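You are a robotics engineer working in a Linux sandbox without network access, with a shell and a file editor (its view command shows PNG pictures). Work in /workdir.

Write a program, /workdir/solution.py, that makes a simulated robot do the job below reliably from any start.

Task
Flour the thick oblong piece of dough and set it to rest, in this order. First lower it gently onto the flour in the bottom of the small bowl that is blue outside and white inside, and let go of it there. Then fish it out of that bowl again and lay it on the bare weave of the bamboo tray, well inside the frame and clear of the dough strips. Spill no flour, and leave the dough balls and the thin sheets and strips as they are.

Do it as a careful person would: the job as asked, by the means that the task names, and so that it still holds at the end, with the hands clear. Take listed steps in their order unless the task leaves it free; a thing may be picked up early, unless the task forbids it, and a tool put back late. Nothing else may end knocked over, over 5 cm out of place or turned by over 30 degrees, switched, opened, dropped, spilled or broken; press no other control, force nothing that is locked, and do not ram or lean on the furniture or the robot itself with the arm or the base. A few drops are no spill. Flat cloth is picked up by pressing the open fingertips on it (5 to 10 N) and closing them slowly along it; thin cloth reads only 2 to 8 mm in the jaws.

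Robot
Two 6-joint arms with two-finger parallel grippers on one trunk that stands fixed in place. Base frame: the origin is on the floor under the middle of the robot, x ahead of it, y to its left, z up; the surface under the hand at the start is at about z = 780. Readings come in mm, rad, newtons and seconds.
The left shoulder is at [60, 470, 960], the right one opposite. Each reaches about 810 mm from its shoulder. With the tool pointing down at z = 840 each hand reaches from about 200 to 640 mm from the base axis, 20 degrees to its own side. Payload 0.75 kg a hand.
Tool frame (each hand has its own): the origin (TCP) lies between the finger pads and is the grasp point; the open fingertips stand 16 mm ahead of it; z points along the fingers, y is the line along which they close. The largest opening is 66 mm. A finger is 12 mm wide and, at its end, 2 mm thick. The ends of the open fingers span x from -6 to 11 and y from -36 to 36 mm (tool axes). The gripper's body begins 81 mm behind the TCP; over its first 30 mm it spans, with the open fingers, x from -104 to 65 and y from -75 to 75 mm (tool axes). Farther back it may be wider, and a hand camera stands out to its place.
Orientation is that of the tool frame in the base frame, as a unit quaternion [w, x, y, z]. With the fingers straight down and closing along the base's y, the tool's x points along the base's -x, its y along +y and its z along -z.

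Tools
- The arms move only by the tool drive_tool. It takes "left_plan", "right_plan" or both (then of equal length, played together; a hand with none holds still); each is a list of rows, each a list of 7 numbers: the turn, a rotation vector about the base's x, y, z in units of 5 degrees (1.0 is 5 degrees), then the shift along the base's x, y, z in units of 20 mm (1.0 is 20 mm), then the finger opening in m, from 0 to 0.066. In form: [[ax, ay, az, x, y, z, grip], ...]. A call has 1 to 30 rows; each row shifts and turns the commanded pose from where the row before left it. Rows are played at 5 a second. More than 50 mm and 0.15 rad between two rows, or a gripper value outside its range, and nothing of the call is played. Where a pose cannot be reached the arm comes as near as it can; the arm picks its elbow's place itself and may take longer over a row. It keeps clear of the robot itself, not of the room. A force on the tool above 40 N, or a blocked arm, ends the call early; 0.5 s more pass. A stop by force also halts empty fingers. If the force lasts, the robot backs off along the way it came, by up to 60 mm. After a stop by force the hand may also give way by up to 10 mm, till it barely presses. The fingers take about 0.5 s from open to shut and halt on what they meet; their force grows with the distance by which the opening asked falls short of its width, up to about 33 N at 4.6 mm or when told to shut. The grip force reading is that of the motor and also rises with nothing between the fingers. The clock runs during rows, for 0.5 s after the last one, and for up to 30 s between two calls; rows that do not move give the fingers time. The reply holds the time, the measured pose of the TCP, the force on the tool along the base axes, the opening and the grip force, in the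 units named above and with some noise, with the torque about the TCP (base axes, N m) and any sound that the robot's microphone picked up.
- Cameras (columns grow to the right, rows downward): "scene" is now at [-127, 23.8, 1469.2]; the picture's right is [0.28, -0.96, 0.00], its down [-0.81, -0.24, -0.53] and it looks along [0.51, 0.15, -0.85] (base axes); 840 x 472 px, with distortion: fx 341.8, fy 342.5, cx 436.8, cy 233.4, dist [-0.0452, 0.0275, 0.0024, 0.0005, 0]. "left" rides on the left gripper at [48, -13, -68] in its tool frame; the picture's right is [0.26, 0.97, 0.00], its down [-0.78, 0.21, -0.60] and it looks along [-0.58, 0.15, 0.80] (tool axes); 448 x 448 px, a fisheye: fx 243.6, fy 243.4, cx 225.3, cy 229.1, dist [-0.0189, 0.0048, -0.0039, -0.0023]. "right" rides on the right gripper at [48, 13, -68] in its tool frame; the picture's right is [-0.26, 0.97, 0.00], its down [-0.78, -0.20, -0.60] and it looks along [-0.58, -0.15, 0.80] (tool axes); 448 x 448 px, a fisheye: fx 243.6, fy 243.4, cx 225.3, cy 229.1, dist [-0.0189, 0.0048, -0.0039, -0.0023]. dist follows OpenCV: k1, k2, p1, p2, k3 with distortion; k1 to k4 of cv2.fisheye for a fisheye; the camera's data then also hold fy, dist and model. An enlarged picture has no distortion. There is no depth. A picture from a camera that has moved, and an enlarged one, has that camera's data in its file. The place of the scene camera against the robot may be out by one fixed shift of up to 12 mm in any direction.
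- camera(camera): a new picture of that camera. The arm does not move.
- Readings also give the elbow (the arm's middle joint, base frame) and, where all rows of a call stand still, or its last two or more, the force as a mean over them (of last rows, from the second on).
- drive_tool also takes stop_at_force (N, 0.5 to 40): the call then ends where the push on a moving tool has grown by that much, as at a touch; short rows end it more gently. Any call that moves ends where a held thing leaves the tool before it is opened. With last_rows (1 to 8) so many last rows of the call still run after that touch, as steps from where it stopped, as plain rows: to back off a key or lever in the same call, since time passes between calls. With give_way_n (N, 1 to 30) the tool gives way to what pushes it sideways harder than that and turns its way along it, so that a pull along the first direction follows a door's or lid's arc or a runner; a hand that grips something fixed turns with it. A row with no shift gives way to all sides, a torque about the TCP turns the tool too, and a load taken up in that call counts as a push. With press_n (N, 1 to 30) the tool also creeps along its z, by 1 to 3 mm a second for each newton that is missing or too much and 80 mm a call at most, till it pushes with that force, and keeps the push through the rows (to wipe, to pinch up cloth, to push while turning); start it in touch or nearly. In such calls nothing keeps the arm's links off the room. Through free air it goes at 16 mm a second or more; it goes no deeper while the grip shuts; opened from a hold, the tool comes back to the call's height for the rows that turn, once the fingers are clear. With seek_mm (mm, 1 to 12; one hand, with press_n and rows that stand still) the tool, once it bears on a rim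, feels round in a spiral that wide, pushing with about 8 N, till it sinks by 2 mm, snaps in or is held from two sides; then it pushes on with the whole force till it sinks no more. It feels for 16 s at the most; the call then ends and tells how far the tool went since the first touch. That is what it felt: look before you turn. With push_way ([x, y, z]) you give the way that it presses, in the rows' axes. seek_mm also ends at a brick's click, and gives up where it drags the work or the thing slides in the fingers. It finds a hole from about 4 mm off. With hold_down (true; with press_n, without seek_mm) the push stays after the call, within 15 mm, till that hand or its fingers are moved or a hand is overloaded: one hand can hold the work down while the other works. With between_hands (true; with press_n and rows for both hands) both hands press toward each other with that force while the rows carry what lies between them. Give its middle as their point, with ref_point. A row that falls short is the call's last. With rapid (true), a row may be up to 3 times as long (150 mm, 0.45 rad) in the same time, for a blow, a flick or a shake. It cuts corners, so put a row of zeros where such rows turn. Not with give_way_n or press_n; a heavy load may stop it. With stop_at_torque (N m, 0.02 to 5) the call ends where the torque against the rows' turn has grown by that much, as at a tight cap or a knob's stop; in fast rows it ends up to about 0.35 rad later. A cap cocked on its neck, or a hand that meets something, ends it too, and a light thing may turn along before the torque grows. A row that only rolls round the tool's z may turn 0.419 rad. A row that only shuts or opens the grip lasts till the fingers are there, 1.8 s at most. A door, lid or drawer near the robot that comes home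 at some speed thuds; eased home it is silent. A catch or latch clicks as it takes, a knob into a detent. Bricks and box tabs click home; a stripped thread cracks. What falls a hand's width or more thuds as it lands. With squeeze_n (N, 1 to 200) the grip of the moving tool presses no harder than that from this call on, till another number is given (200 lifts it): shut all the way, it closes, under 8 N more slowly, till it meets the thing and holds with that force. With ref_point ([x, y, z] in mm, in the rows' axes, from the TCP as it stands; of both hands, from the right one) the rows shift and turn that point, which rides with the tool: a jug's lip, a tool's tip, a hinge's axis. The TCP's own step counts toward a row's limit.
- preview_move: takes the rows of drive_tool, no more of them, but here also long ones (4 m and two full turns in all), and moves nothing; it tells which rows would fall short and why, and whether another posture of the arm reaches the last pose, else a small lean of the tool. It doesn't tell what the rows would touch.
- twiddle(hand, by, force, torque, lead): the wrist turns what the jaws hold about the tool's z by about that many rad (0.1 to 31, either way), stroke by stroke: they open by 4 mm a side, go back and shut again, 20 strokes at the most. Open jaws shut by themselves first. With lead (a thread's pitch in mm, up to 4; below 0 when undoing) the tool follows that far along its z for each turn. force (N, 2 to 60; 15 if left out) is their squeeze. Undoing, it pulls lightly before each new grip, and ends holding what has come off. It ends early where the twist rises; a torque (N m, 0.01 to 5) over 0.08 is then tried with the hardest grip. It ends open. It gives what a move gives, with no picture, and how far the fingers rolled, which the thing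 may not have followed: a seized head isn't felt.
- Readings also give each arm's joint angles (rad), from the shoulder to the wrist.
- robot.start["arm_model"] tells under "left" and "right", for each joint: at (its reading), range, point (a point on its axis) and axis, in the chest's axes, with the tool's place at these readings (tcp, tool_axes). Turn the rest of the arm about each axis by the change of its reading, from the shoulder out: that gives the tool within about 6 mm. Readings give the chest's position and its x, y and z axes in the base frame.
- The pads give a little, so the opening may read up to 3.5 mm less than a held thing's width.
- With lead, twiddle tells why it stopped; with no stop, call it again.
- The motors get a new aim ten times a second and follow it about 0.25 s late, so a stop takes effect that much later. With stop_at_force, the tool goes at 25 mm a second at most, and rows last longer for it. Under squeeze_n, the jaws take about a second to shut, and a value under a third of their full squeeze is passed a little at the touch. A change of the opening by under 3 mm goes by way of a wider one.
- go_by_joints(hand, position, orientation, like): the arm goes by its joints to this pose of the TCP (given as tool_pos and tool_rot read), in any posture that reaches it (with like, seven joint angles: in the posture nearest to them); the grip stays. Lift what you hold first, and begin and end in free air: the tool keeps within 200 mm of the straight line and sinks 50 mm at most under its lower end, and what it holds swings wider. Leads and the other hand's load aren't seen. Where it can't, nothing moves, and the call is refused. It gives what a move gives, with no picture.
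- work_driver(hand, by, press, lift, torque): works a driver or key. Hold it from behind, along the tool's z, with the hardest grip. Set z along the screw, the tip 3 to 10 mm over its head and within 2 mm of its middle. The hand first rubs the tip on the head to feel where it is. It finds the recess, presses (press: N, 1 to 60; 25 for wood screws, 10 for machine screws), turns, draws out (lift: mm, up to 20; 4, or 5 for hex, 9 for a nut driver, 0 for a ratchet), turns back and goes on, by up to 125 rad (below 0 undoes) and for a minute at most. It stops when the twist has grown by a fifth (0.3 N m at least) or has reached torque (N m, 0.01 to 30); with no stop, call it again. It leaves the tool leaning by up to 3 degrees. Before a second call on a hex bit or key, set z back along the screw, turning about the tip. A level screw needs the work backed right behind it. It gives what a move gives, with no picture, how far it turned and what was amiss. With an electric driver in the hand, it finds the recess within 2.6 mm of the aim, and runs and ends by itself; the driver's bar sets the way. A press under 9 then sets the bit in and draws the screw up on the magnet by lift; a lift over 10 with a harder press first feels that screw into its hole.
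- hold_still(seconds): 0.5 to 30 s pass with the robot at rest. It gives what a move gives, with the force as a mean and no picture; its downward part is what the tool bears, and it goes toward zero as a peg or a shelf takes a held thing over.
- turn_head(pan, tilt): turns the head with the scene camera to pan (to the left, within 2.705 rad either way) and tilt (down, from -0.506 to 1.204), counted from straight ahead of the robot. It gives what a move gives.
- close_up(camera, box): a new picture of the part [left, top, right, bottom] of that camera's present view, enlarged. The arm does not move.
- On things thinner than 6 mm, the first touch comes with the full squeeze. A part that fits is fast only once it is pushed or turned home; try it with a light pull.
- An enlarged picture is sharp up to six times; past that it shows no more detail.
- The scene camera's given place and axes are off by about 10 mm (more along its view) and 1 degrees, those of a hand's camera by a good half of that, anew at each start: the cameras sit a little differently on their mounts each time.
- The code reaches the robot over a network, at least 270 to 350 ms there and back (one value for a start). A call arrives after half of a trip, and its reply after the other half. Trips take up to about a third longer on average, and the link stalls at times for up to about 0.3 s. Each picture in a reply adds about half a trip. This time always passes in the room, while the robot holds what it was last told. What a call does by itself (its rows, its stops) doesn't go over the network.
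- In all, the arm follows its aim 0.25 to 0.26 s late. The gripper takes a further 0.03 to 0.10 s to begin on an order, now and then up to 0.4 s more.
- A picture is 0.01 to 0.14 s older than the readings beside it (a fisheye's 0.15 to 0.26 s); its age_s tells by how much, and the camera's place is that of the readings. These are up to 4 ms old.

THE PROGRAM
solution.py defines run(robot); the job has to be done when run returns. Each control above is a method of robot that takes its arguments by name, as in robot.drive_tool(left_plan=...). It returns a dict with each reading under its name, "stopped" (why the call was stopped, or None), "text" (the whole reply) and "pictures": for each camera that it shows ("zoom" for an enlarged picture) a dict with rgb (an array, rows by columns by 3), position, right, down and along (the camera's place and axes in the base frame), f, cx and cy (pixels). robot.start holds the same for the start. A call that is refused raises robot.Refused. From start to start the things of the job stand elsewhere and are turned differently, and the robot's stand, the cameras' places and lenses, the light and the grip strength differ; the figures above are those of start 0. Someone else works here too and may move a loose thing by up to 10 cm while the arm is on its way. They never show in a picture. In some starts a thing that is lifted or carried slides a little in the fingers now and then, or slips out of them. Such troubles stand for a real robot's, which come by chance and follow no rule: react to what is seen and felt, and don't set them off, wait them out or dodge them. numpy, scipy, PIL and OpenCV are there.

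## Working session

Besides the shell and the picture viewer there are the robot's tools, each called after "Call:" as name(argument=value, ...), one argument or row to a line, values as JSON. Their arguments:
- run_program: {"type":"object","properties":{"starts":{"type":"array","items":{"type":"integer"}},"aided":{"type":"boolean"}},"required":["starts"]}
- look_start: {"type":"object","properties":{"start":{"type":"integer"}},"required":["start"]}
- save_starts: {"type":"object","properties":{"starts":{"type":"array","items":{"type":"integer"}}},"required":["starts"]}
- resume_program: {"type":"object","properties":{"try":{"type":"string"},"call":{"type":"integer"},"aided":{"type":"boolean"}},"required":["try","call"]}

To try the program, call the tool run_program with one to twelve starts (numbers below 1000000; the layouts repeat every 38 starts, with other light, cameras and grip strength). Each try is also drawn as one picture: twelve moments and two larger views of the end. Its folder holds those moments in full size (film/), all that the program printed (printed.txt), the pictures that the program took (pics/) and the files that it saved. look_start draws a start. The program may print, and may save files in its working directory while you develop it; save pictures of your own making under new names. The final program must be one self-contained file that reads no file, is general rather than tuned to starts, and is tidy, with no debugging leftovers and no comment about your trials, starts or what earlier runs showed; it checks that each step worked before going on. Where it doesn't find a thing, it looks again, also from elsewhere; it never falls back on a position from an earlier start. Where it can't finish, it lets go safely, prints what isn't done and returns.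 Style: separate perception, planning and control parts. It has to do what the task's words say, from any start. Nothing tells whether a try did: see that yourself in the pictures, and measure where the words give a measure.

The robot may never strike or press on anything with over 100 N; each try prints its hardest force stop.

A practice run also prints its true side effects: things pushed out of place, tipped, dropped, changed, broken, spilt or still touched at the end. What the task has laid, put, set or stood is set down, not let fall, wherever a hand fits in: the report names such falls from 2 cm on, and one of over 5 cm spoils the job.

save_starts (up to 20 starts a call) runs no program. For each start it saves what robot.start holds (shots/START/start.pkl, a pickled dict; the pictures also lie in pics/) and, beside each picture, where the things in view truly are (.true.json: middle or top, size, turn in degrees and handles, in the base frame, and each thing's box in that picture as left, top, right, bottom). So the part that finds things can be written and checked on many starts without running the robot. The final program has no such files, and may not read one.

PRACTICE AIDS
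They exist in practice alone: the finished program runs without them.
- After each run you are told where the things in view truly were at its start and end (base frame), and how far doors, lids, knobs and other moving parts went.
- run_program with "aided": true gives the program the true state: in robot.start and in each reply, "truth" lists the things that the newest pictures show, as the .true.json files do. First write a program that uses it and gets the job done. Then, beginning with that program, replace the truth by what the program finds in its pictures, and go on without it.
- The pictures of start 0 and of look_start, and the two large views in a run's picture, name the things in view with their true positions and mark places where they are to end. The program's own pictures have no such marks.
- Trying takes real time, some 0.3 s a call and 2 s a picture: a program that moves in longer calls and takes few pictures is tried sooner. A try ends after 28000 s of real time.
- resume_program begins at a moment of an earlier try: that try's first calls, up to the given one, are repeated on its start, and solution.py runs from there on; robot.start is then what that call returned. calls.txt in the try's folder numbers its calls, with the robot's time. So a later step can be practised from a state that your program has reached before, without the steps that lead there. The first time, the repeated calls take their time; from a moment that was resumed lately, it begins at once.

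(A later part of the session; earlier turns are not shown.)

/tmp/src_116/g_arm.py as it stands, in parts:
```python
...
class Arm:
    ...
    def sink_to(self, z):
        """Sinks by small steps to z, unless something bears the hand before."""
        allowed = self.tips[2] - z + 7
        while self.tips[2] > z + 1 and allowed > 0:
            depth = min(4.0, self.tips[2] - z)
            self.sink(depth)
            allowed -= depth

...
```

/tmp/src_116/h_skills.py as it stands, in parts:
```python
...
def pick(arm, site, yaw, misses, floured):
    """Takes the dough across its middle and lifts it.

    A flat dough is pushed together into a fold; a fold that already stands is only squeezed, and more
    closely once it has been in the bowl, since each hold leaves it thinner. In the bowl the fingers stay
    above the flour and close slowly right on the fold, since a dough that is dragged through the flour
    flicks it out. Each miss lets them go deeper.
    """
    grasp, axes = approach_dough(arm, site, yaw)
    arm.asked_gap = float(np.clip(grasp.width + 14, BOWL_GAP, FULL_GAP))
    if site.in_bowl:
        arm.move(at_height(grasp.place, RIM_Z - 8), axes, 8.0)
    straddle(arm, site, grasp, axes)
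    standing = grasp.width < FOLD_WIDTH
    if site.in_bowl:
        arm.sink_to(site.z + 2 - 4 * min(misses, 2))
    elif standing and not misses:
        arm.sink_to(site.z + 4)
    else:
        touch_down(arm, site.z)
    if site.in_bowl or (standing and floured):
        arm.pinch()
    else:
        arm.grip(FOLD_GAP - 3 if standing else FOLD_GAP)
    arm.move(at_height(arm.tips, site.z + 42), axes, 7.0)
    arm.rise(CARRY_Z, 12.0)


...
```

Call:
resume_program(
  try="096_start277",
  call=79,
  aided=true,
)

```text
start 277: the program ran to its end; ended at 179 s after 17 calls; force stops 0; side effects: dough piece is still touched; picture: runs/122_start277/film.png
truly, at the start (base frame, mm): flattened dough piece middle [427.0, -265.0, 784.0]; cereal bowl middle [324.0, 48.0, 814.0], turned -136.0 degrees; bamboo tray middle [743.0, 414.0, 796.0], turned 89.0 degrees; dough lump middle [616.0, 24.0, 827.0]; floury dough bowl middle [608.0, 8.0, 827.0], turned -90.0 degrees; rested dough strip middle [610.0, 443.0, 791.0], its own corners [[689.0, 426.0, 790.0], [689.0, 453.0, 791.0], [532.0, 460.0, 791.0], [531.0, 433.0, 791.0]], 100% lying open
truly, at the end (base frame, mm): flattened dough piece middle [319.0, 50.0, 876.0]; cereal bowl middle [324.0, 48.0, 814.0], turned -136.0 degrees; bamboo tray middle [743.0, 414.0, 796.0], turned 89.0 degrees; pasta machine crank middle [503.0, -545.0, 871.0], turned to -0.0 degrees (shut 0.0, open 360.0); floury dough bowl middle [608.0, 8.0, 827.0], turned -90.0 degrees; dough lump middle [616.0, 24.0, 827.0]; plain roller middle [566.0, -598.0, 880.0], turned to -0.0 degrees (shut 0.0, open 360.0); left wide noodle roller middle [563.0, -650.0, 887.0], turned to 0.0 degrees (shut 0.0, open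 360.0); right wide noodle roller middle [562.0, -667.0, 887.0], turned to 0.0 degrees (shut 0.0, open 360.0); left fine noodle roller middle [561.0, -685.0, 887.0], turned to 0.0 degrees (shut 0.0, open 360.0); right fine noodle roller middle [560.0, -702.0, 887.0], turned to 0.0 degrees (shut 0.0, open 360.0); thickness dial middle [668.0, -586.0, 880.0], turned to 45.0 degrees (shut 0.0, open 270.0); purple spatula middle [522.0, -346.0, 784.0], turned -151.0 degrees
truly, parts that move: pasta machine crank turns from 0 (shut) to 360 (open) degrees: -0 at the start, -0 to -0 on the way, -0 at the end; thickness dial turns from 0 (shut) to 270 (open) degrees: 45 at the start, 45 to 45 on the way, 45 at the end; plain roller turns from 0 (shut) to 360 (open) degrees: -0 at the start, -0 to -0 on the way, -0 at the end; left wide noodle roller turns from 0 (shut) to 360 (open) degrees: 0 at the start, 0 to 0 on the way, 0 at the end; right wide noodle roller turns from 0 (shut) to 360 (open) degrees: 0 at the start, 0 to 0 on the way, 0 at the end; left fine noodle roller turns from 0 (shut) to 360 (open) degrees: 0 at the start, 0 to 0 on the way, 0 at the end; right fine noodle roller turns from 0 (shut) to 360 (open) degrees: 0 at the start, 0 to 0 on the way, 0 at the end
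mv:37.8/0.0 j15.8:15.9/0.0 j12.2:12.0/0.7 j8.6:8.1/1.2 j4.5:5.1/3.7 j4.5:5.1/3.2 z801[0, -4, -15] mv:5.0/3.4 mv:5.0/3.4 z858[0, -3, -18] mv:5.0/3.1 mv:5.0/3.1 mv:5.0/3.1 mv:5.0/3.4 mv:5.0/3.3 mv:5.0/3.4 z878[1, -4, -18]
```

Call:
resume_program(
  try="108_start301",
  call=90,
  aided=true,
)

```text
start 301: the program ran to its end; ended at 192 s after 17 calls; force stops 0; side effects: dough piece is still touched; picture: runs/123_start301/film.png
truly, at the start (base frame, mm): flattened dough piece middle [427.0, -215.0, 784.0]; cereal bowl middle [328.0, 64.0, 814.0], turned 55.0 degrees; bamboo tray middle [730.0, 422.0, 796.0], turned -90.0 degrees; dough lump middle [616.0, 74.0, 827.0]; floury dough bowl middle [608.0, 58.0, 827.0], turned -90.0 degrees
truly, at the end (base frame, mm): flattened dough piece middle [330.0, 74.0, 876.0]; cereal bowl middle [328.0, 64.0, 814.0], turned 55.0 degrees; bamboo tray middle [730.0, 422.0, 796.0], turned -90.0 degrees; floury dough bowl middle [608.0, 58.0, 827.0], turned -90.0 degrees; pasta machine crank middle [503.0, -495.0, 871.0], turned to -0.0 degrees (shut 0.0, open 360.0); dough lump middle [616.0, 74.0, 827.0]; left wide noodle roller middle [563.0, -600.0, 887.0], turned to 0.0 degrees (shut 0.0, open 360.0); right wide noodle roller middle [562.0, -617.0, 887.0], turned to 0.0 degrees (shut 0.0, open 360.0); plain roller middle [566.0, -548.0, 880.0], turned to -0.0 degrees (shut 0.0, open 360.0); left fine noodle roller middle [561.0, -635.0, 887.0], turned to 0.0 degrees (shut 0.0, open 360.0); right fine noodle roller middle [560.0, -652.0, 887.0], turned to 0.0 degrees (shut 0.0, open 360.0); thickness dial middle [668.0, -536.0, 880.0], turned to 45.0 degrees (shut 0.0, open 270.0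); purple spatula middle [522.0, -296.0, 784.0], turned -151.0 degrees
truly, parts that move: pasta machine crank turns from 0 (shut) to 360 (open) degrees: -0 at the start, -0 to -0 on the way, -0 at the end; right fine noodle roller turns from 0 (shut) to 360 (open) degrees: 0 at the start, 0 to 0 on the way, 0 at the end; left wide noodle roller turns from 0 (shut) to 360 (open) degrees: 0 at the start, 0 to 0 on the way, 0 at the end; right wide noodle roller turns from 0 (shut) to 360 (open) degrees: 0 at the start, 0 to 0 on the way, 0 at the end; plain roller turns from 0 (shut) to 360 (open) degrees: -0 at the start, -0 to -0 on the way, -0 at the end; left fine noodle roller turns from 0 (shut) to 360 (open) degrees: 0 at the start, 0 to 0 on the way, 0 at the end; thickness dial turns from 0 (shut) to 270 (open) degrees: 45 at the start, 45 to 45 on the way, 45 at the end
mv:38.5/0.0 j15.8:15.6/0.0 j12.2:10.8/1.8 j8.6:12.3/0.1 j4.5:6.1/3.4 j4.5:6.1/2.9 z801[-1, -4, -16] mv:6.0/3.1 mv:6.0/3.1 z857[-1, -2, -19] mv:5.7/2.7 mv:5.7/3.0 mv:5.7/2.8 mv:5.7/3.3 mv:5.7/2.8 mv:5.7/3.1 z879[0, -3, -19]
```

```bash
cd /workdir; python - <<'E'
p='src/h_skills.py'; s=open(p).read()
s=s.replace("arm.sink_to(site.z + 2 - 4 * min(misses, 2))","arm.sink_to(site.z - 1 - 3 * min(misses, 2))")
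open(p,'w').write(s)
E
dev/build.sh; python -c "print([(s,s%38) for s in range(319,400) if s%38 in (28,2,5,33,0,8,6,9)])"
```

```text
1428 solution.py
[(332, 28), (337, 33), (342, 0), (344, 2), (347, 5), (348, 6), (350, 8), (351, 9), (370, 28), (375, 33), (380, 0), (382, 2), (385, 5), (386, 6), (388, 8), (389, 9)]
```

Call:
run_program(
  starts=[332,337,342,344,347,348,350,351,319,320,321,322],
)

```text
start 332: the program ran to its end; ended at 200 s after 105 calls; force stops 0; side effects: none; picture: runs/124_start332/film.png
truly, at the start (base frame, mm): flattened dough piece middle [477.0, -215.0, 784.0]; cereal bowl middle [356.0, -31.0, 814.0], turned -36.0 degrees; bamboo tray middle [738.0, 454.0, 796.0], turned 83.0 degrees; purple spatula middle [572.0, -296.0, 784.0], turned -151.0 degrees
truly, at the end (base frame, mm): flattened dough piece middle [643.0, 391.0, 800.0]; cereal bowl middle [356.0, -31.0, 814.0], turned -36.0 degrees; bamboo tray middle [738.0, 454.0, 796.0], turned 83.0 degrees; pasta machine crank middle [553.0, -495.0, 871.0], turned to -0.0 degrees (shut 0.0, open 360.0); left wide noodle roller middle [613.0, -600.0, 887.0], turned to 0.0 degrees (shut 0.0, open 360.0); right wide noodle roller middle [612.0, -617.0, 887.0], turned to 0.0 degrees (shut 0.0, open 360.0); plain roller middle [616.0, -548.0, 880.0], turned to -0.0 degrees (shut 0.0, open 360.0); left fine noodle roller middle [611.0, -635.0, 887.0], turned to 0.0 degrees (shut 0.0, open 360.0); right fine noodle roller middle [610.0, -652.0, 887.0], turned to 0.0 degrees (shut 0.0, open 360.0); rested dough strip middle [615.0, 573.0, 791.0], its own corners [[687.0, 550.0, 790.0], [690.0, 576.0, 790.0], [543.0, 596.0, 790.0], [540.0, 570.0, 790.0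]], 100% lying open; rested dough strip middle [609.0, 497.0, 791.0], its own corners [[685.0, 472.0, 790.0], [689.0, 498.0, 791.0], [533.0, 522.0, 791.0], [529.0, 496.0, 791.0]], 100% lying open; rested dough strip middle [625.0, 534.0, 791.0], its own corners [[711.0, 508.0, 790.0], [714.0, 538.0, 791.0], [539.0, 558.0, 791.0], [536.0, 528.0, 791.0]], 100% lying open; rested dough strip middle [631.0, 610.0, 791.0], its own corners [[710.0, 581.0, 791.0], [715.0, 610.0, 791.0], [551.0, 637.0, 790.0], [547.0, 609.0, 791.0]], 100% lying open
truly, parts that move: pasta machine crank turns from 0 (shut) to 360 (open) degrees: -0 at the start, -0 to -0 on the way, -0 at the end; right wide noodle roller turns from 0 (shut) to 360 (open) degrees: 0 at the start, 0 to 0 on the way, 0 at the end; plain roller turns from 0 (shut) to 360 (open) degrees: -0 at the start, -0 to -0 on the way, -0 at the end; left fine noodle roller turns from 0 (shut) to 360 (open) degrees: 0 at the start, 0 to 0 on the way, 0 at the end; right fine noodle roller turns from 0 (shut) to 360 (open) degrees: 0 at the start, 0 to 0 on the way, 0 at the end; left wide noodle roller turns from 0 (shut) to 360 (open) degrees: 0 at the start, 0 to 0 on the way, 0 at the end; thickness dial turns from 0 (shut) to 270 (open) degrees: 45 at the start, 45 to 45 on the way, 45 at the end

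start 337: the program ran to its end; ended at 231 s after 132 calls; force stops 0; side effects: none; picture: runs/124_start337/film.png
truly, at the start (base frame, mm): flattened dough piece middle [427.0, -215.0, 784.0]; cereal bowl middle [364.0, 120.0, 814.0], turned -69.0 degrees; bamboo tray middle [730.0, 422.0, 796.0], turned -90.0 degrees; dough lump middle [616.0, 74.0, 827.0]; floury dough bowl middle [608.0, 58.0, 827.0], turned -90.0 degrees
truly, at the end (base frame, mm): flattened dough piece middle [674.0, 449.0, 797.0]; cereal bowl middle [364.0, 120.0, 814.0], turned -69.0 degrees; bamboo tray middle [730.0, 422.0, 796.0], turned -90.0 degrees; pasta machine crank middle [503.0, -495.0, 871.0], turned to -0.0 degrees (shut 0.0, open 360.0); left wide noodle roller middle [563.0, -600.0, 887.0], turned to 0.0 degrees (shut 0.0, open 360.0); right wide noodle roller middle [562.0, -617.0, 887.0], turned to 0.0 degrees (shut 0.0, open 360.0); plain roller middle [566.0, -548.0, 880.0], turned to -0.0 degrees (shut 0.0, open 360.0); left fine noodle roller middle [561.0, -635.0, 887.0], turned to 0.0 degrees (shut 0.0, open 360.0); right fine noodle roller middle [560.0, -652.0, 887.0], turned to 0.0 degrees (shut 0.0, open 360.0); thickness dial middle [668.0, -536.0, 880.0], turned to 45.0 degrees (shut 0.0, open 270.0); purple spatula middle [522.0, -296.0, 784.0], turned -151.0 degrees
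truly, parts that move: pasta machine crank turns from 0 (shut) to 360 (open) degrees: -0 at the start, -0 to -0 on the way, -0 at the end; right wide noodle roller turns from 0 (shut) to 360 (open) degrees: 0 at the start, 0 to 0 on the way, 0 at the end; right fine noodle roller turns from 0 (shut) to 360 (open) degrees: 0 at the start, 0 to 0 on the way, 0 at the end; thickness dial turns from 0 (shut) to 270 (open) degrees: 45 at the start, 45 to 45 on the way, 45 at the end; left wide noodle roller turns from 0 (shut) to 360 (open) degrees: 0 at the start, 0 to 0 on the way, 0 at the end; plain roller turns from 0 (shut) to 360 (open) degrees: -0 at the start, -0 to -0 on the way, -0 at the end; left fine noodle roller turns from 0 (shut) to 360 (open) degrees: 0 at the start, 0 to 0 on the way, 0 at the end

start 342: the program ran to its end; ended at 241 s after 132 calls; force stops 0; side effects: none; picture: runs/124_start342/film.png
truly, at the start (base frame, mm): flattened dough piece middle [427.0, -165.0, 784.0]; cereal bowl middle [283.0, 183.0, 814.0], turned -112.0 degrees; bamboo tray middle [730.0, 473.0, 796.0], turned -90.0 degrees; floury dough bowl middle [608.0, 108.0, 827.0], turned -90.0 degrees; dough lump middle [616.0, 124.0, 827.0]; purple spatula middle [522.0, -246.0, 784.0], turned -151.0 degrees
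truly, at the end (base frame, mm): flattened dough piece middle [668.0, 501.0, 797.0]; cereal bowl middle [283.0, 183.0, 814.0], turned -112.0 degrees; bamboo tray middle [730.0, 473.0, 796.0], turned -90.0 degrees; pasta machine crank middle [503.0, -445.0, 871.0], turned to -0.0 degrees (shut 0.0, open 360.0); left fine noodle roller middle [561.0, -585.0, 887.0], turned to 0.0 degrees (shut 0.0, open 360.0); right wide noodle roller middle [562.0, -566.0, 887.0], turned to 0.0 degrees (shut 0.0, open 360.0); right fine noodle roller middle [560.0, -602.0, 887.0], turned to 0.0 degrees (shut 0.0, open 360.0); left wide noodle roller middle [563.0, -549.0, 887.0], turned to 0.0 degrees (shut 0.0, open 360.0); plain roller middle [566.0, -498.0, 880.0], turned to -0.0 degrees (shut 0.0, open 360.0); thickness dial middle [668.0, -486.0, 880.0], turned to 45.0 degrees (shut 0.0, open 270.0)
truly, parts that move: pasta machine crank turns from 0 (shut) to 360 (open) degrees: -0 at the start, -0 to -0 on the way, -0 at the end; right wide noodle roller turns from 0 (shut) to 360 (open) degrees: 0 at the start, 0 to 0 on the way, 0 at the end; right fine noodle roller turns from 0 (shut) to 360 (open) degrees: 0 at the start, 0 to 0 on the way, 0 at the end; plain roller turns from 0 (shut) to 360 (open) degrees: -0 at the start, -0 to -0 on the way, -0 at the end; thickness dial turns from 0 (shut) to 270 (open) degrees: 45 at the start, 45 to 45 on the way, 45 at the end; left wide noodle roller turns from 0 (shut) to 360 (open) degrees: 0 at the start, 0 to 0 on the way, 0 at the end; left fine noodle roller turns from 0 (shut) to 360 (open) degrees: 0 at the start, 0 to 0 on the way, 0 at the end

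start 344: the program ran to its end; ended at 185 s after 101 calls; force stops 0; side effects: none; picture: runs/124_start344/film.png
truly, at the start (base frame, mm): flattened dough piece middle [427.0, -265.0, 784.0]; cereal bowl middle [328.0, -4.0, 814.0], turned -60.0 degrees; bamboo tray middle [730.0, 373.0, 796.0], turned -90.0 degrees; dough lump middle [616.0, 24.0, 827.0]; floury dough bowl middle [608.0, 8.0, 827.0], turned -90.0 degrees; purple spatula middle [522.0, -346.0, 784.0], turned -151.0 degrees
truly, at the end (base frame, mm): flattened dough piece middle [666.0, 415.0, 796.0]; cereal bowl middle [328.0, -4.0, 814.0], turned -60.0 degrees; bamboo tray middle [730.0, 373.0, 796.0], turned -90.0 degrees; pasta machine crank middle [503.0, -545.0, 871.0], turned to -0.0 degrees (shut 0.0, open 360.0); plain roller middle [566.0, -598.0, 880.0], turned to -0.0 degrees (shut 0.0, open 360.0); left wide noodle roller middle [563.0, -649.0, 887.0], turned to 0.0 degrees (shut 0.0, open 360.0); right wide noodle roller middle [562.0, -666.0, 887.0], turned to 0.0 degrees (shut 0.0, open 360.0); left fine noodle roller middle [561.0, -685.0, 887.0], turned to 0.0 degrees (shut 0.0, open 360.0); right fine noodle roller middle [560.0, -702.0, 887.0], turned to 0.0 degrees (shut 0.0, open 360.0); thickness dial middle [668.0, -586.0, 880.0], turned to 45.0 degrees (shut 0.0, open 270.0); purple spatula middle [522.0, -346.0, 784.0], turned -151.0 degrees
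truly, parts that move: pasta machine crank turns from 0 (shut) to 360 (open) degrees: -0 at the start, -0 to -0 on the way, -0 at the end; plain roller turns from 0 (shut) to 360 (open) degrees: -0 at the start, -0 to -0 on the way, -0 at the end; left fine noodle roller turns from 0 (shut) to 360 (open) degrees: 0 at the start, 0 to 0 on the way, 0 at the end; left wide noodle roller turns from 0 (shut) to 360 (open) degrees: 0 at the start, 0 to 0 on the way, 0 at the end; right wide noodle roller turns from 0 (shut) to 360 (open) degrees: 0 at the start, 0 to 0 on the way, 0 at the end; right fine noodle roller turns from 0 (shut) to 360 (open) degrees: 0 at the start, 0 to 0 on the way, 0 at the end; thickness dial turns from 0 (shut) to 270 (open) degrees: 45 at the start, 45 to 45 on the way, 45 at the end

start 347: the program ran to its end; ended at 197 s after 102 calls; force stops 0; side effects: none; picture: runs/124_start347/film.png
truly, at the start (base frame, mm): flattened dough piece middle [477.0, -215.0, 784.0]; cereal bowl middle [325.0, -41.0, 814.0], turned -148.0 degrees; bamboo tray middle [775.0, 445.0, 796.0], turned 93.0 degrees; purple spatula middle [572.0, -296.0, 784.0], turned -151.0 degrees; floury dough bowl middle [658.0, 58.0, 827.0], turned -90.0 degrees; dough lump middle [666.0, 74.0, 827.0]
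truly, at the end (base frame, mm): flattened dough piece middle [681.0, 356.0, 799.0]; cereal bowl middle [325.0, -41.0, 814.0], turned -148.0 degrees; bamboo tray middle [775.0, 445.0, 796.0], turned 93.0 degrees; pasta machine crank middle [553.0, -495.0, 871.0], turned to -0.0 degrees (shut 0.0, open 360.0); left wide noodle roller middle [613.0, -599.0, 887.0], turned to 0.0 degrees (shut 0.0, open 360.0); right wide noodle roller middle [612.0, -616.0, 887.0], turned to 0.0 degrees (shut 0.0, open 360.0); plain roller middle [616.0, -548.0, 880.0], turned to -0.0 degrees (shut 0.0, open 360.0); left fine noodle roller middle [611.0, -635.0, 887.0], turned to 0.0 degrees (shut 0.0, open 360.0); right fine noodle roller middle [610.0, -652.0, 887.0], turned to 0.0 degrees (shut 0.0, open 360.0); rested dough strip middle [632.0, 540.0, 791.0], its own corners [[707.0, 530.0, 791.0], [705.0, 556.0, 790.0], [557.0, 549.0, 790.0], [559.0, 523.0, 790.0]], 100% lying open; rested dough strip middle [641.0, 578.0, 791.0], its own corners [[724.0, 565.0, 791.0], [723.0, 594.0, 791.0], [557.0, 591.0, 790.0], [558.0, 562.0, 791.0]], 100% lying open
truly, parts that move: pasta machine crank turns from 0 (shut) to 360 (open) degrees: -0 at the start, -0 to -0 on the way, -0 at the end; left wide noodle roller turns from 0 (shut) to 360 (open) degrees: 0 at the start, 0 to 0 on the way, 0 at the end; right wide noodle roller turns from 0 (shut) to 360 (open) degrees: 0 at the start, 0 to 0 on the way, 0 at the end; plain roller turns from 0 (shut) to 360 (open) degrees: -0 at the start, -0 to -0 on the way, -0 at the end; left fine noodle roller turns from 0 (shut) to 360 (open) degrees: 0 at the start, 0 to 0 on the way, 0 at the end; right fine noodle roller turns from 0 (shut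) to 360 (open) degrees: 0 at the start, 0 to 0 on the way, 0 at the end; thickness dial turns from 0 (shut) to 270 (open) degrees: 45 at the start, 45 to 45 on the way, 45 at the end

start 348: the program ran to its end; ended at 252 s after 136 calls; force stops 0; side effects: none; picture: runs/124_start348/film.png
truly, at the start (base frame, mm): flattened dough piece middle [427.0, -215.0, 784.0]; cereal bowl middle [328.0, 155.0, 814.0], turned 115.0 degrees; bamboo tray middle [730.0, 422.0, 796.0], turned -90.0 degrees; dough lump middle [616.0, 74.0, 827.0]; floury dough bowl middle [608.0, 58.0, 827.0], turned -90.0 degrees; purple spatula middle [522.0, -296.0, 784.0], turned -151.0 degrees
truly, at the end (base frame, mm): flattened dough piece middle [664.0, 463.0, 798.0]; cereal bowl middle [328.0, 155.0, 814.0], turned 115.0 degrees; bamboo tray middle [730.0, 422.0, 796.0], turned -90.0 degrees; pasta machine crank middle [503.0, -495.0, 871.0], turned to -0.0 degrees (shut 0.0, open 360.0); left wide noodle roller middle [563.0, -600.0, 887.0], turned to 0.0 degrees (shut 0.0, open 360.0); right wide noodle roller middle [562.0, -617.0, 887.0], turned to 0.0 degrees (shut 0.0, open 360.0); plain roller middle [566.0, -548.0, 880.0], turned to -0.0 degrees (shut 0.0, open 360.0); left fine noodle roller middle [561.0, -635.0, 887.0], turned to 0.0 degrees (shut 0.0, open 360.0); right fine noodle roller middle [560.0, -652.0, 887.0], turned to 0.0 degrees (shut 0.0, open 360.0); thickness dial middle [668.0, -536.0, 880.0], turned to 45.0 degrees (shut 0.0, open 270.0)
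truly, parts that move: pasta machine crank turns from 0 (shut) to 360 (open) degrees: -0 at the start, -0 to -0 on the way, -0 at the end; left wide noodle roller turns from 0 (shut) to 360 (open) degrees: 0 at the start, 0 to 0 on the way, 0 at the end; right wide noodle roller turns from 0 (shut) to 360 (open) degrees: 0 at the start, 0 to 0 on the way, 0 at the end; plain roller turns from 0 (shut) to 360 (open) degrees: -0 at the start, -0 to -0 on the way, -0 at the end; right fine noodle roller turns from 0 (shut) to 360 (open) degrees: 0 at the start, 0 to 0 on the way, 0 at the end; thickness dial turns from 0 (shut) to 270 (open) degrees: 45 at the start, 45 to 45 on the way, 45 at the end; left fine noodle roller turns from 0 (shut) to 360 (open) degrees: 0 at the start, 0 to 0 on the way, 0 at the end

start 350: the program ran to its end; ended at 250 s after 135 calls; force stops 0; side effects: none; picture: runs/124_start350/film.png
truly, at the start (base frame, mm): flattened dough piece middle [477.0, -215.0, 784.0]; cereal bowl middle [326.0, 125.0, 814.0], turned -133.0 degrees; bamboo tray middle [780.0, 423.0, 796.0], turned -90.0 degrees; floury dough bowl middle [658.0, 58.0, 827.0], turned -90.0 degrees; dough lump middle [666.0, 74.0, 827.0]; purple spatula middle [572.0, -296.0, 784.0], turned -151.0 degrees
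truly, at the end (base frame, mm): flattened dough piece middle [682.0, 483.0, 798.0]; cereal bowl middle [326.0, 125.0, 814.0], turned -133.0 degrees; bamboo tray middle [780.0, 423.0, 796.0], turned -90.0 degrees; pasta machine crank middle [553.0, -495.0, 871.0], turned to -0.0 degrees (shut 0.0, open 360.0); left wide noodle roller middle [613.0, -599.0, 887.0], turned to 0.0 degrees (shut 0.0, open 360.0); right wide noodle roller middle [612.0, -616.0, 887.0], turned to 0.0 degrees (shut 0.0, open 360.0); left fine noodle roller middle [611.0, -635.0, 887.0], turned to 0.0 degrees (shut 0.0, open 360.0); plain roller middle [616.0, -548.0, 880.0], turned to -0.0 degrees (shut 0.0, open 360.0); right fine noodle roller middle [610.0, -652.0, 887.0], turned to 0.0 degrees (shut 0.0, open 360.0)
truly, parts that move: pasta machine crank turns from 0 (shut) to 360 (open) degrees: -0 at the start, -0 to -0 on the way, -0 at the end; right wide noodle roller turns from 0 (shut) to 360 (open) degrees: 0 at the start, 0 to 0 on the way, 0 at the end; plain roller turns from 0 (shut) to 360 (open) degrees: -0 at the start, -0 to -0 on the way, -0 at the end; right fine noodle roller turns from 0 (shut) to 360 (open) degrees: 0 at the start, 0 to 0 on the way, 0 at the end; left wide noodle roller turns from 0 (shut) to 360 (open) degrees: 0 at the start, 0 to 0 on the way, 0 at the end; thickness dial turns from 0 (shut) to 270 (open) degrees: 45 at the start, 45 to 45 on the way, 45 at the end; kitchen scale tare button slides from 0 (shut) to 2 (open) mm: -0 at the start, -0 to -0 on the way, -0 at the end; left fine noodle roller turns from 0 (shut) to 360 (open) degrees: 0 at the start, 0 to 0 on the way, 0 at the end

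start 351: the program ran to its end; ended at 214 s after 119 calls; force stops 1, the hardest at 40 N; side effects: none; picture: runs/124_start351/film.png
truly, at the start (base frame, mm): flattened dough piece middle [427.0, -265.0, 784.0]; cereal bowl middle [322.0, 58.0, 814.0], turned -89.0 degrees; bamboo tray middle [730.0, 373.0, 796.0], turned -90.0 degrees; floury dough bowl middle [608.0, 8.0, 827.0], turned -90.0 degrees; dough lump middle [616.0, 24.0, 827.0]; purple spatula middle [522.0, -346.0, 784.0], turned -151.0 degrees
truly, at the end (base frame, mm): flattened dough piece middle [663.0, 418.0, 799.0]; cereal bowl middle [322.0, 58.0, 814.0], turned -89.0 degrees; bamboo tray middle [730.0, 373.0, 796.0], turned -90.0 degrees; pasta machine crank middle [503.0, -545.0, 871.0], turned to -0.0 degrees (shut 0.0, open 360.0); plain roller middle [566.0, -598.0, 880.0], turned to -0.0 degrees (shut 0.0, open 360.0); left wide noodle roller middle [563.0, -649.0, 887.0], turned to 0.0 degrees (shut 0.0, open 360.0); right wide noodle roller middle [562.0, -666.0, 887.0], turned to 0.0 degrees (shut 0.0, open 360.0); left fine noodle roller middle [561.0, -685.0, 887.0], turned to 0.0 degrees (shut 0.0, open 360.0); right fine noodle roller middle [560.0, -702.0, 887.0], turned to 0.0 degrees (shut 0.0, open 360.0); thickness dial middle [668.0, -586.0, 880.0], turned to 45.0 degrees (shut 0.0, open 270.0); purple spatula middle [522.0, -346.0, 784.0], turned -151.0 degrees
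truly, parts that move: pasta machine crank turns from 0 (shut) to 360 (open) degrees: -0 at the start, -0 to -0 on the way, -0 at the end; plain roller turns from 0 (shut) to 360 (open) degrees: -0 at the start, -0 to -0 on the way, -0 at the end; left wide noodle roller turns from 0 (shut) to 360 (open) degrees: 0 at the start, 0 to 0 on the way, 0 at the end; right wide noodle roller turns from 0 (shut) to 360 (open) degrees: 0 at the start, 0 to 0 on the way, 0 at the end; left fine noodle roller turns from 0 (shut) to 360 (open) degrees: 0 at the start, 0 to 0 on the way, 0 at the end; right fine noodle roller turns from 0 (shut) to 360 (open) degrees: 0 at the start, 0 to 0 on the way, 0 at the end; thickness dial turns from 0 (shut) to 270 (open) degrees: 45 at the start, 45 to 45 on the way, 45 at the end

start 319: the program ran to its end; ended at 201 s after 108 calls; force stops 0; side effects: none; picture: runs/124_start319/film.png
truly, at the start (base frame, mm): flattened dough piece middle [477.0, -215.0, 784.0]; cereal bowl middle [392.0, -64.0, 814.0], turned 149.0 degrees; bamboo tray middle [783.0, 412.0, 796.0], turned -89.0 degrees; purple spatula middle [572.0, -296.0, 784.0], turned -151.0 degrees; floury dough bowl middle [658.0, 58.0, 827.0], turned -90.0 degrees; dough lump middle [666.0, 74.0, 827.0]
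truly, at the end (base frame, mm): flattened dough piece middle [697.0, 477.0, 799.0]; cereal bowl middle [392.0, -64.0, 814.0], turned 149.0 degrees; bamboo tray middle [783.0, 412.0, 796.0], turned -89.0 degrees; pasta machine crank middle [553.0, -495.0, 871.0], turned to -0.0 degrees (shut 0.0, open 360.0); left wide noodle roller middle [613.0, -599.0, 887.0], turned to 0.0 degrees (shut 0.0, open 360.0); right wide noodle roller middle [612.0, -616.0, 887.0], turned to 0.0 degrees (shut 0.0, open 360.0); plain roller middle [616.0, -548.0, 880.0], turned to -0.0 degrees (shut 0.0, open 360.0); left fine noodle roller middle [611.0, -635.0, 887.0], turned to 0.0 degrees (shut 0.0, open 360.0); right fine noodle roller middle [610.0, -652.0, 887.0], turned to 0.0 degrees (shut 0.0, open 360.0)
truly, parts that move: pasta machine crank turns from 0 (shut) to 360 (open) degrees: -0 at the start, -0 to -0 on the way, -0 at the end; left wide noodle roller turns from 0 (shut) to 360 (open) degrees: 0 at the start, 0 to 0 on the way, 0 at the end; right wide noodle roller turns from 0 (shut) to 360 (open) degrees: 0 at the start, 0 to 0 on the way, 0 at the end; plain roller turns from 0 (shut) to 360 (open) degrees: -0 at the start, -0 to -0 on the way, -0 at the end; left fine noodle roller turns from 0 (shut) to 360 (open) degrees: 0 at the start, 0 to 0 on the way, 0 at the end; right fine noodle roller turns from 0 (shut) to 360 (open) degrees: 0 at the start, 0 to 0 on the way, 0 at the end; thickness dial turns from 0 (shut) to 270 (open) degrees: 45 at the start, 45 to 45 on the way, 45 at the end

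start 320: the program ran to its end; ended at 200 s after 106 calls; force stops 0; side effects: none; picture: runs/124_start320/film.png
truly, at the start (base frame, mm): flattened dough piece middle [427.0, -215.0, 784.0]; cereal bowl middle [323.0, -62.0, 814.0], turned 36.0 degrees; bamboo tray middle [730.0, 423.0, 796.0], turned -90.0 degrees; dough lump middle [616.0, 74.0, 827.0]; floury dough bowl middle [608.0, 58.0, 827.0], turned -90.0 degrees; purple spatula middle [522.0, -296.0, 784.0], turned -151.0 degrees
truly, at the end (base frame, mm): flattened dough piece middle [670.0, 460.0, 798.0]; cereal bowl middle [323.0, -62.0, 814.0], turned 37.0 degrees; bamboo tray middle [730.0, 422.0, 796.0], turned -90.0 degrees; pasta machine crank middle [503.0, -495.0, 871.0], turned to -0.0 degrees (shut 0.0, open 360.0); left wide noodle roller middle [563.0, -599.0, 887.0], turned to 0.0 degrees (shut 0.0, open 360.0); right wide noodle roller middle [562.0, -616.0, 887.0], turned to 0.0 degrees (shut 0.0, open 360.0); plain roller middle [566.0, -548.0, 880.0], turned to -0.0 degrees (shut 0.0, open 360.0); left fine noodle roller middle [561.0, -635.0, 887.0], turned to 0.0 degrees (shut 0.0, open 360.0); right fine noodle roller middle [560.0, -652.0, 887.0], turned to 0.0 degrees (shut 0.0, open 360.0); thickness dial middle [668.0, -536.0, 880.0], turned to 45.0 degrees (shut 0.0, open 270.0)
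truly, parts that move: pasta machine crank turns from 0 (shut) to 360 (open) degrees: -0 at the start, -0 to -0 on the way, -0 at the end; right wide noodle roller turns from 0 (shut) to 360 (open) degrees: 0 at the start, 0 to 0 on the way, 0 at the end; plain roller turns from 0 (shut) to 360 (open) degrees: -0 at the start, -0 to -0 on the way, -0 at the end; right fine noodle roller turns from 0 (shut) to 360 (open) degrees: 0 at the start, 0 to 0 on the way, 0 at the end; left wide noodle roller turns from 0 (shut) to 360 (open) degrees: 0 at the start, 0 to 0 on the way, 0 at the end; thickness dial turns from 0 (shut) to 270 (open) degrees: 45 at the start, 45 to 45 on the way, 45 at the end; left fine noodle roller turns from 0 (shut) to 360 (open) degrees: 0 at the start, 0 to 0 on the way, 0 at the end

start 321: the program ran to its end; ended at 193 s after 104 calls; force stops 0; side effects: none; picture: runs/124_start321/film.png
truly, at the start (base frame, mm): flattened dough piece middle [477.0, -215.0, 784.0]; cereal bowl middle [345.0, 71.0, 814.0], turned 139.0 degrees; bamboo tray middle [780.0, 422.0, 796.0], turned -90.0 degrees; purple spatula middle [572.0, -296.0, 784.0], turned -151.0 degrees; floury dough bowl middle [658.0, 58.0, 827.0], turned -90.0 degrees; dough lump middle [666.0, 74.0, 827.0]
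truly, at the end (base frame, mm): flattened dough piece middle [686.0, 483.0, 798.0]; cereal bowl middle [345.0, 71.0, 814.0], turned 139.0 degrees; bamboo tray middle [780.0, 422.0, 796.0], turned -90.0 degrees; pasta machine crank middle [553.0, -495.0, 871.0], turned to -0.0 degrees (shut 0.0, open 360.0); left wide noodle roller middle [613.0, -600.0, 887.0], turned to 0.0 degrees (shut 0.0, open 360.0); right wide noodle roller middle [612.0, -617.0, 887.0], turned to 0.0 degrees (shut 0.0, open 360.0); left fine noodle roller middle [611.0, -635.0, 887.0], turned to 0.0 degrees (shut 0.0, open 360.0); plain roller middle [616.0, -548.0, 880.0], turned to -0.0 degrees (shut 0.0, open 360.0); right fine noodle roller middle [610.0, -652.0, 887.0], turned to 0.0 degrees (shut 0.0, open 360.0)
truly, parts that move: pasta machine crank turns from 0 (shut) to 360 (open) degrees: -0 at the start, -0 to -0 on the way, -0 at the end; right wide noodle roller turns from 0 (shut) to 360 (open) degrees: 0 at the start, 0 to 0 on the way, 0 at the end; plain roller turns from 0 (shut) to 360 (open) degrees: -0 at the start, -0 to -0 on the way, -0 at the end; left fine noodle roller turns from 0 (shut) to 360 (open) degrees: 0 at the start, 0 to 0 on the way, 0 at the end; left wide noodle roller turns from 0 (shut) to 360 (open) degrees: 0 at the start, 0 to 0 on the way, 0 at the end; right fine noodle roller turns from 0 (shut) to 360 (open) degrees: 0 at the start, 0 to 0 on the way, 0 at the end; thickness dial turns from 0 (shut) to 270 (open) degrees: 45 at the start, 45 to 45 on the way, 45 at the end; kitchen scale tare button slides from 0 (shut) to 2 (open) mm: -0 at the start, -0 to -0 on the way, -0 at the end

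start 322: the program ran to its end; ended at 237 s after 128 calls; force stops 0; side effects: something was spilt; picture: runs/124_start322/film.png
truly, at the start (base frame, mm): flattened dough piece middle [427.0, -215.0, 784.0]; cereal bowl middle [284.0, 14.0, 814.0], turned -42.0 degrees; bamboo tray middle [730.0, 422.0, 796.0], turned -90.0 degrees; dough lump middle [616.0, 74.0, 827.0]; floury dough bowl middle [608.0, 58.0, 827.0], turned -90.0 degrees
truly, at the end (base frame, mm): flattened dough piece middle [667.0, 460.0, 798.0]; cereal bowl middle [284.0, 14.0, 814.0], turned -42.0 degrees; bamboo tray middle [730.0, 422.0, 796.0], turned -90.0 degrees; pasta machine crank middle [503.0, -495.0, 871.0], turned to -0.0 degrees (shut 0.0, open 360.0); left wide noodle roller middle [563.0, -600.0, 887.0], turned to 0.0 degrees (shut 0.0, open 360.0); right wide noodle roller middle [562.0, -617.0, 887.0], turned to 0.0 degrees (shut 0.0, open 360.0); plain roller middle [566.0, -548.0, 880.0], turned to -0.0 degrees (shut 0.0, open 360.0); left fine noodle roller middle [561.0, -635.0, 887.0], turned to 0.0 degrees (shut 0.0, open 360.0); right fine noodle roller middle [560.0, -652.0, 887.0], turned to 0.0 degrees (shut 0.0, open 360.0); thickness dial middle [668.0, -536.0, 880.0], turned to 45.0 degrees (shut 0.0, open 270.0)
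truly, parts that move: pasta machine crank turns from 0 (shut) to 360 (open) degrees: -0 at the start, -0 to -0 on the way, -0 at the end; plain roller turns from 0 (shut) to 360 (open) degrees: -0 at the start, -0 to -0 on the way, -0 at the end; left wide noodle roller turns from 0 (shut) to 360 (open) degrees: 0 at the start, 0 to 0 on the way, 0 at the end; right wide noodle roller turns from 0 (shut) to 360 (open) degrees: 0 at the start, 0 to 0 on the way, 0 at the end; right fine noodle roller turns from 0 (shut) to 360 (open) degrees: 0 at the start, 0 to 0 on the way, 0 at the end; thickness dial turns from 0 (shut) to 270 (open) degrees: 45 at the start, 45 to 45 on the way, 45 at the end; left fine noodle roller turns from 0 (shut) to 360 (open) degrees: 0 at the start, 0 to 0 on the way, 0 at the end
```

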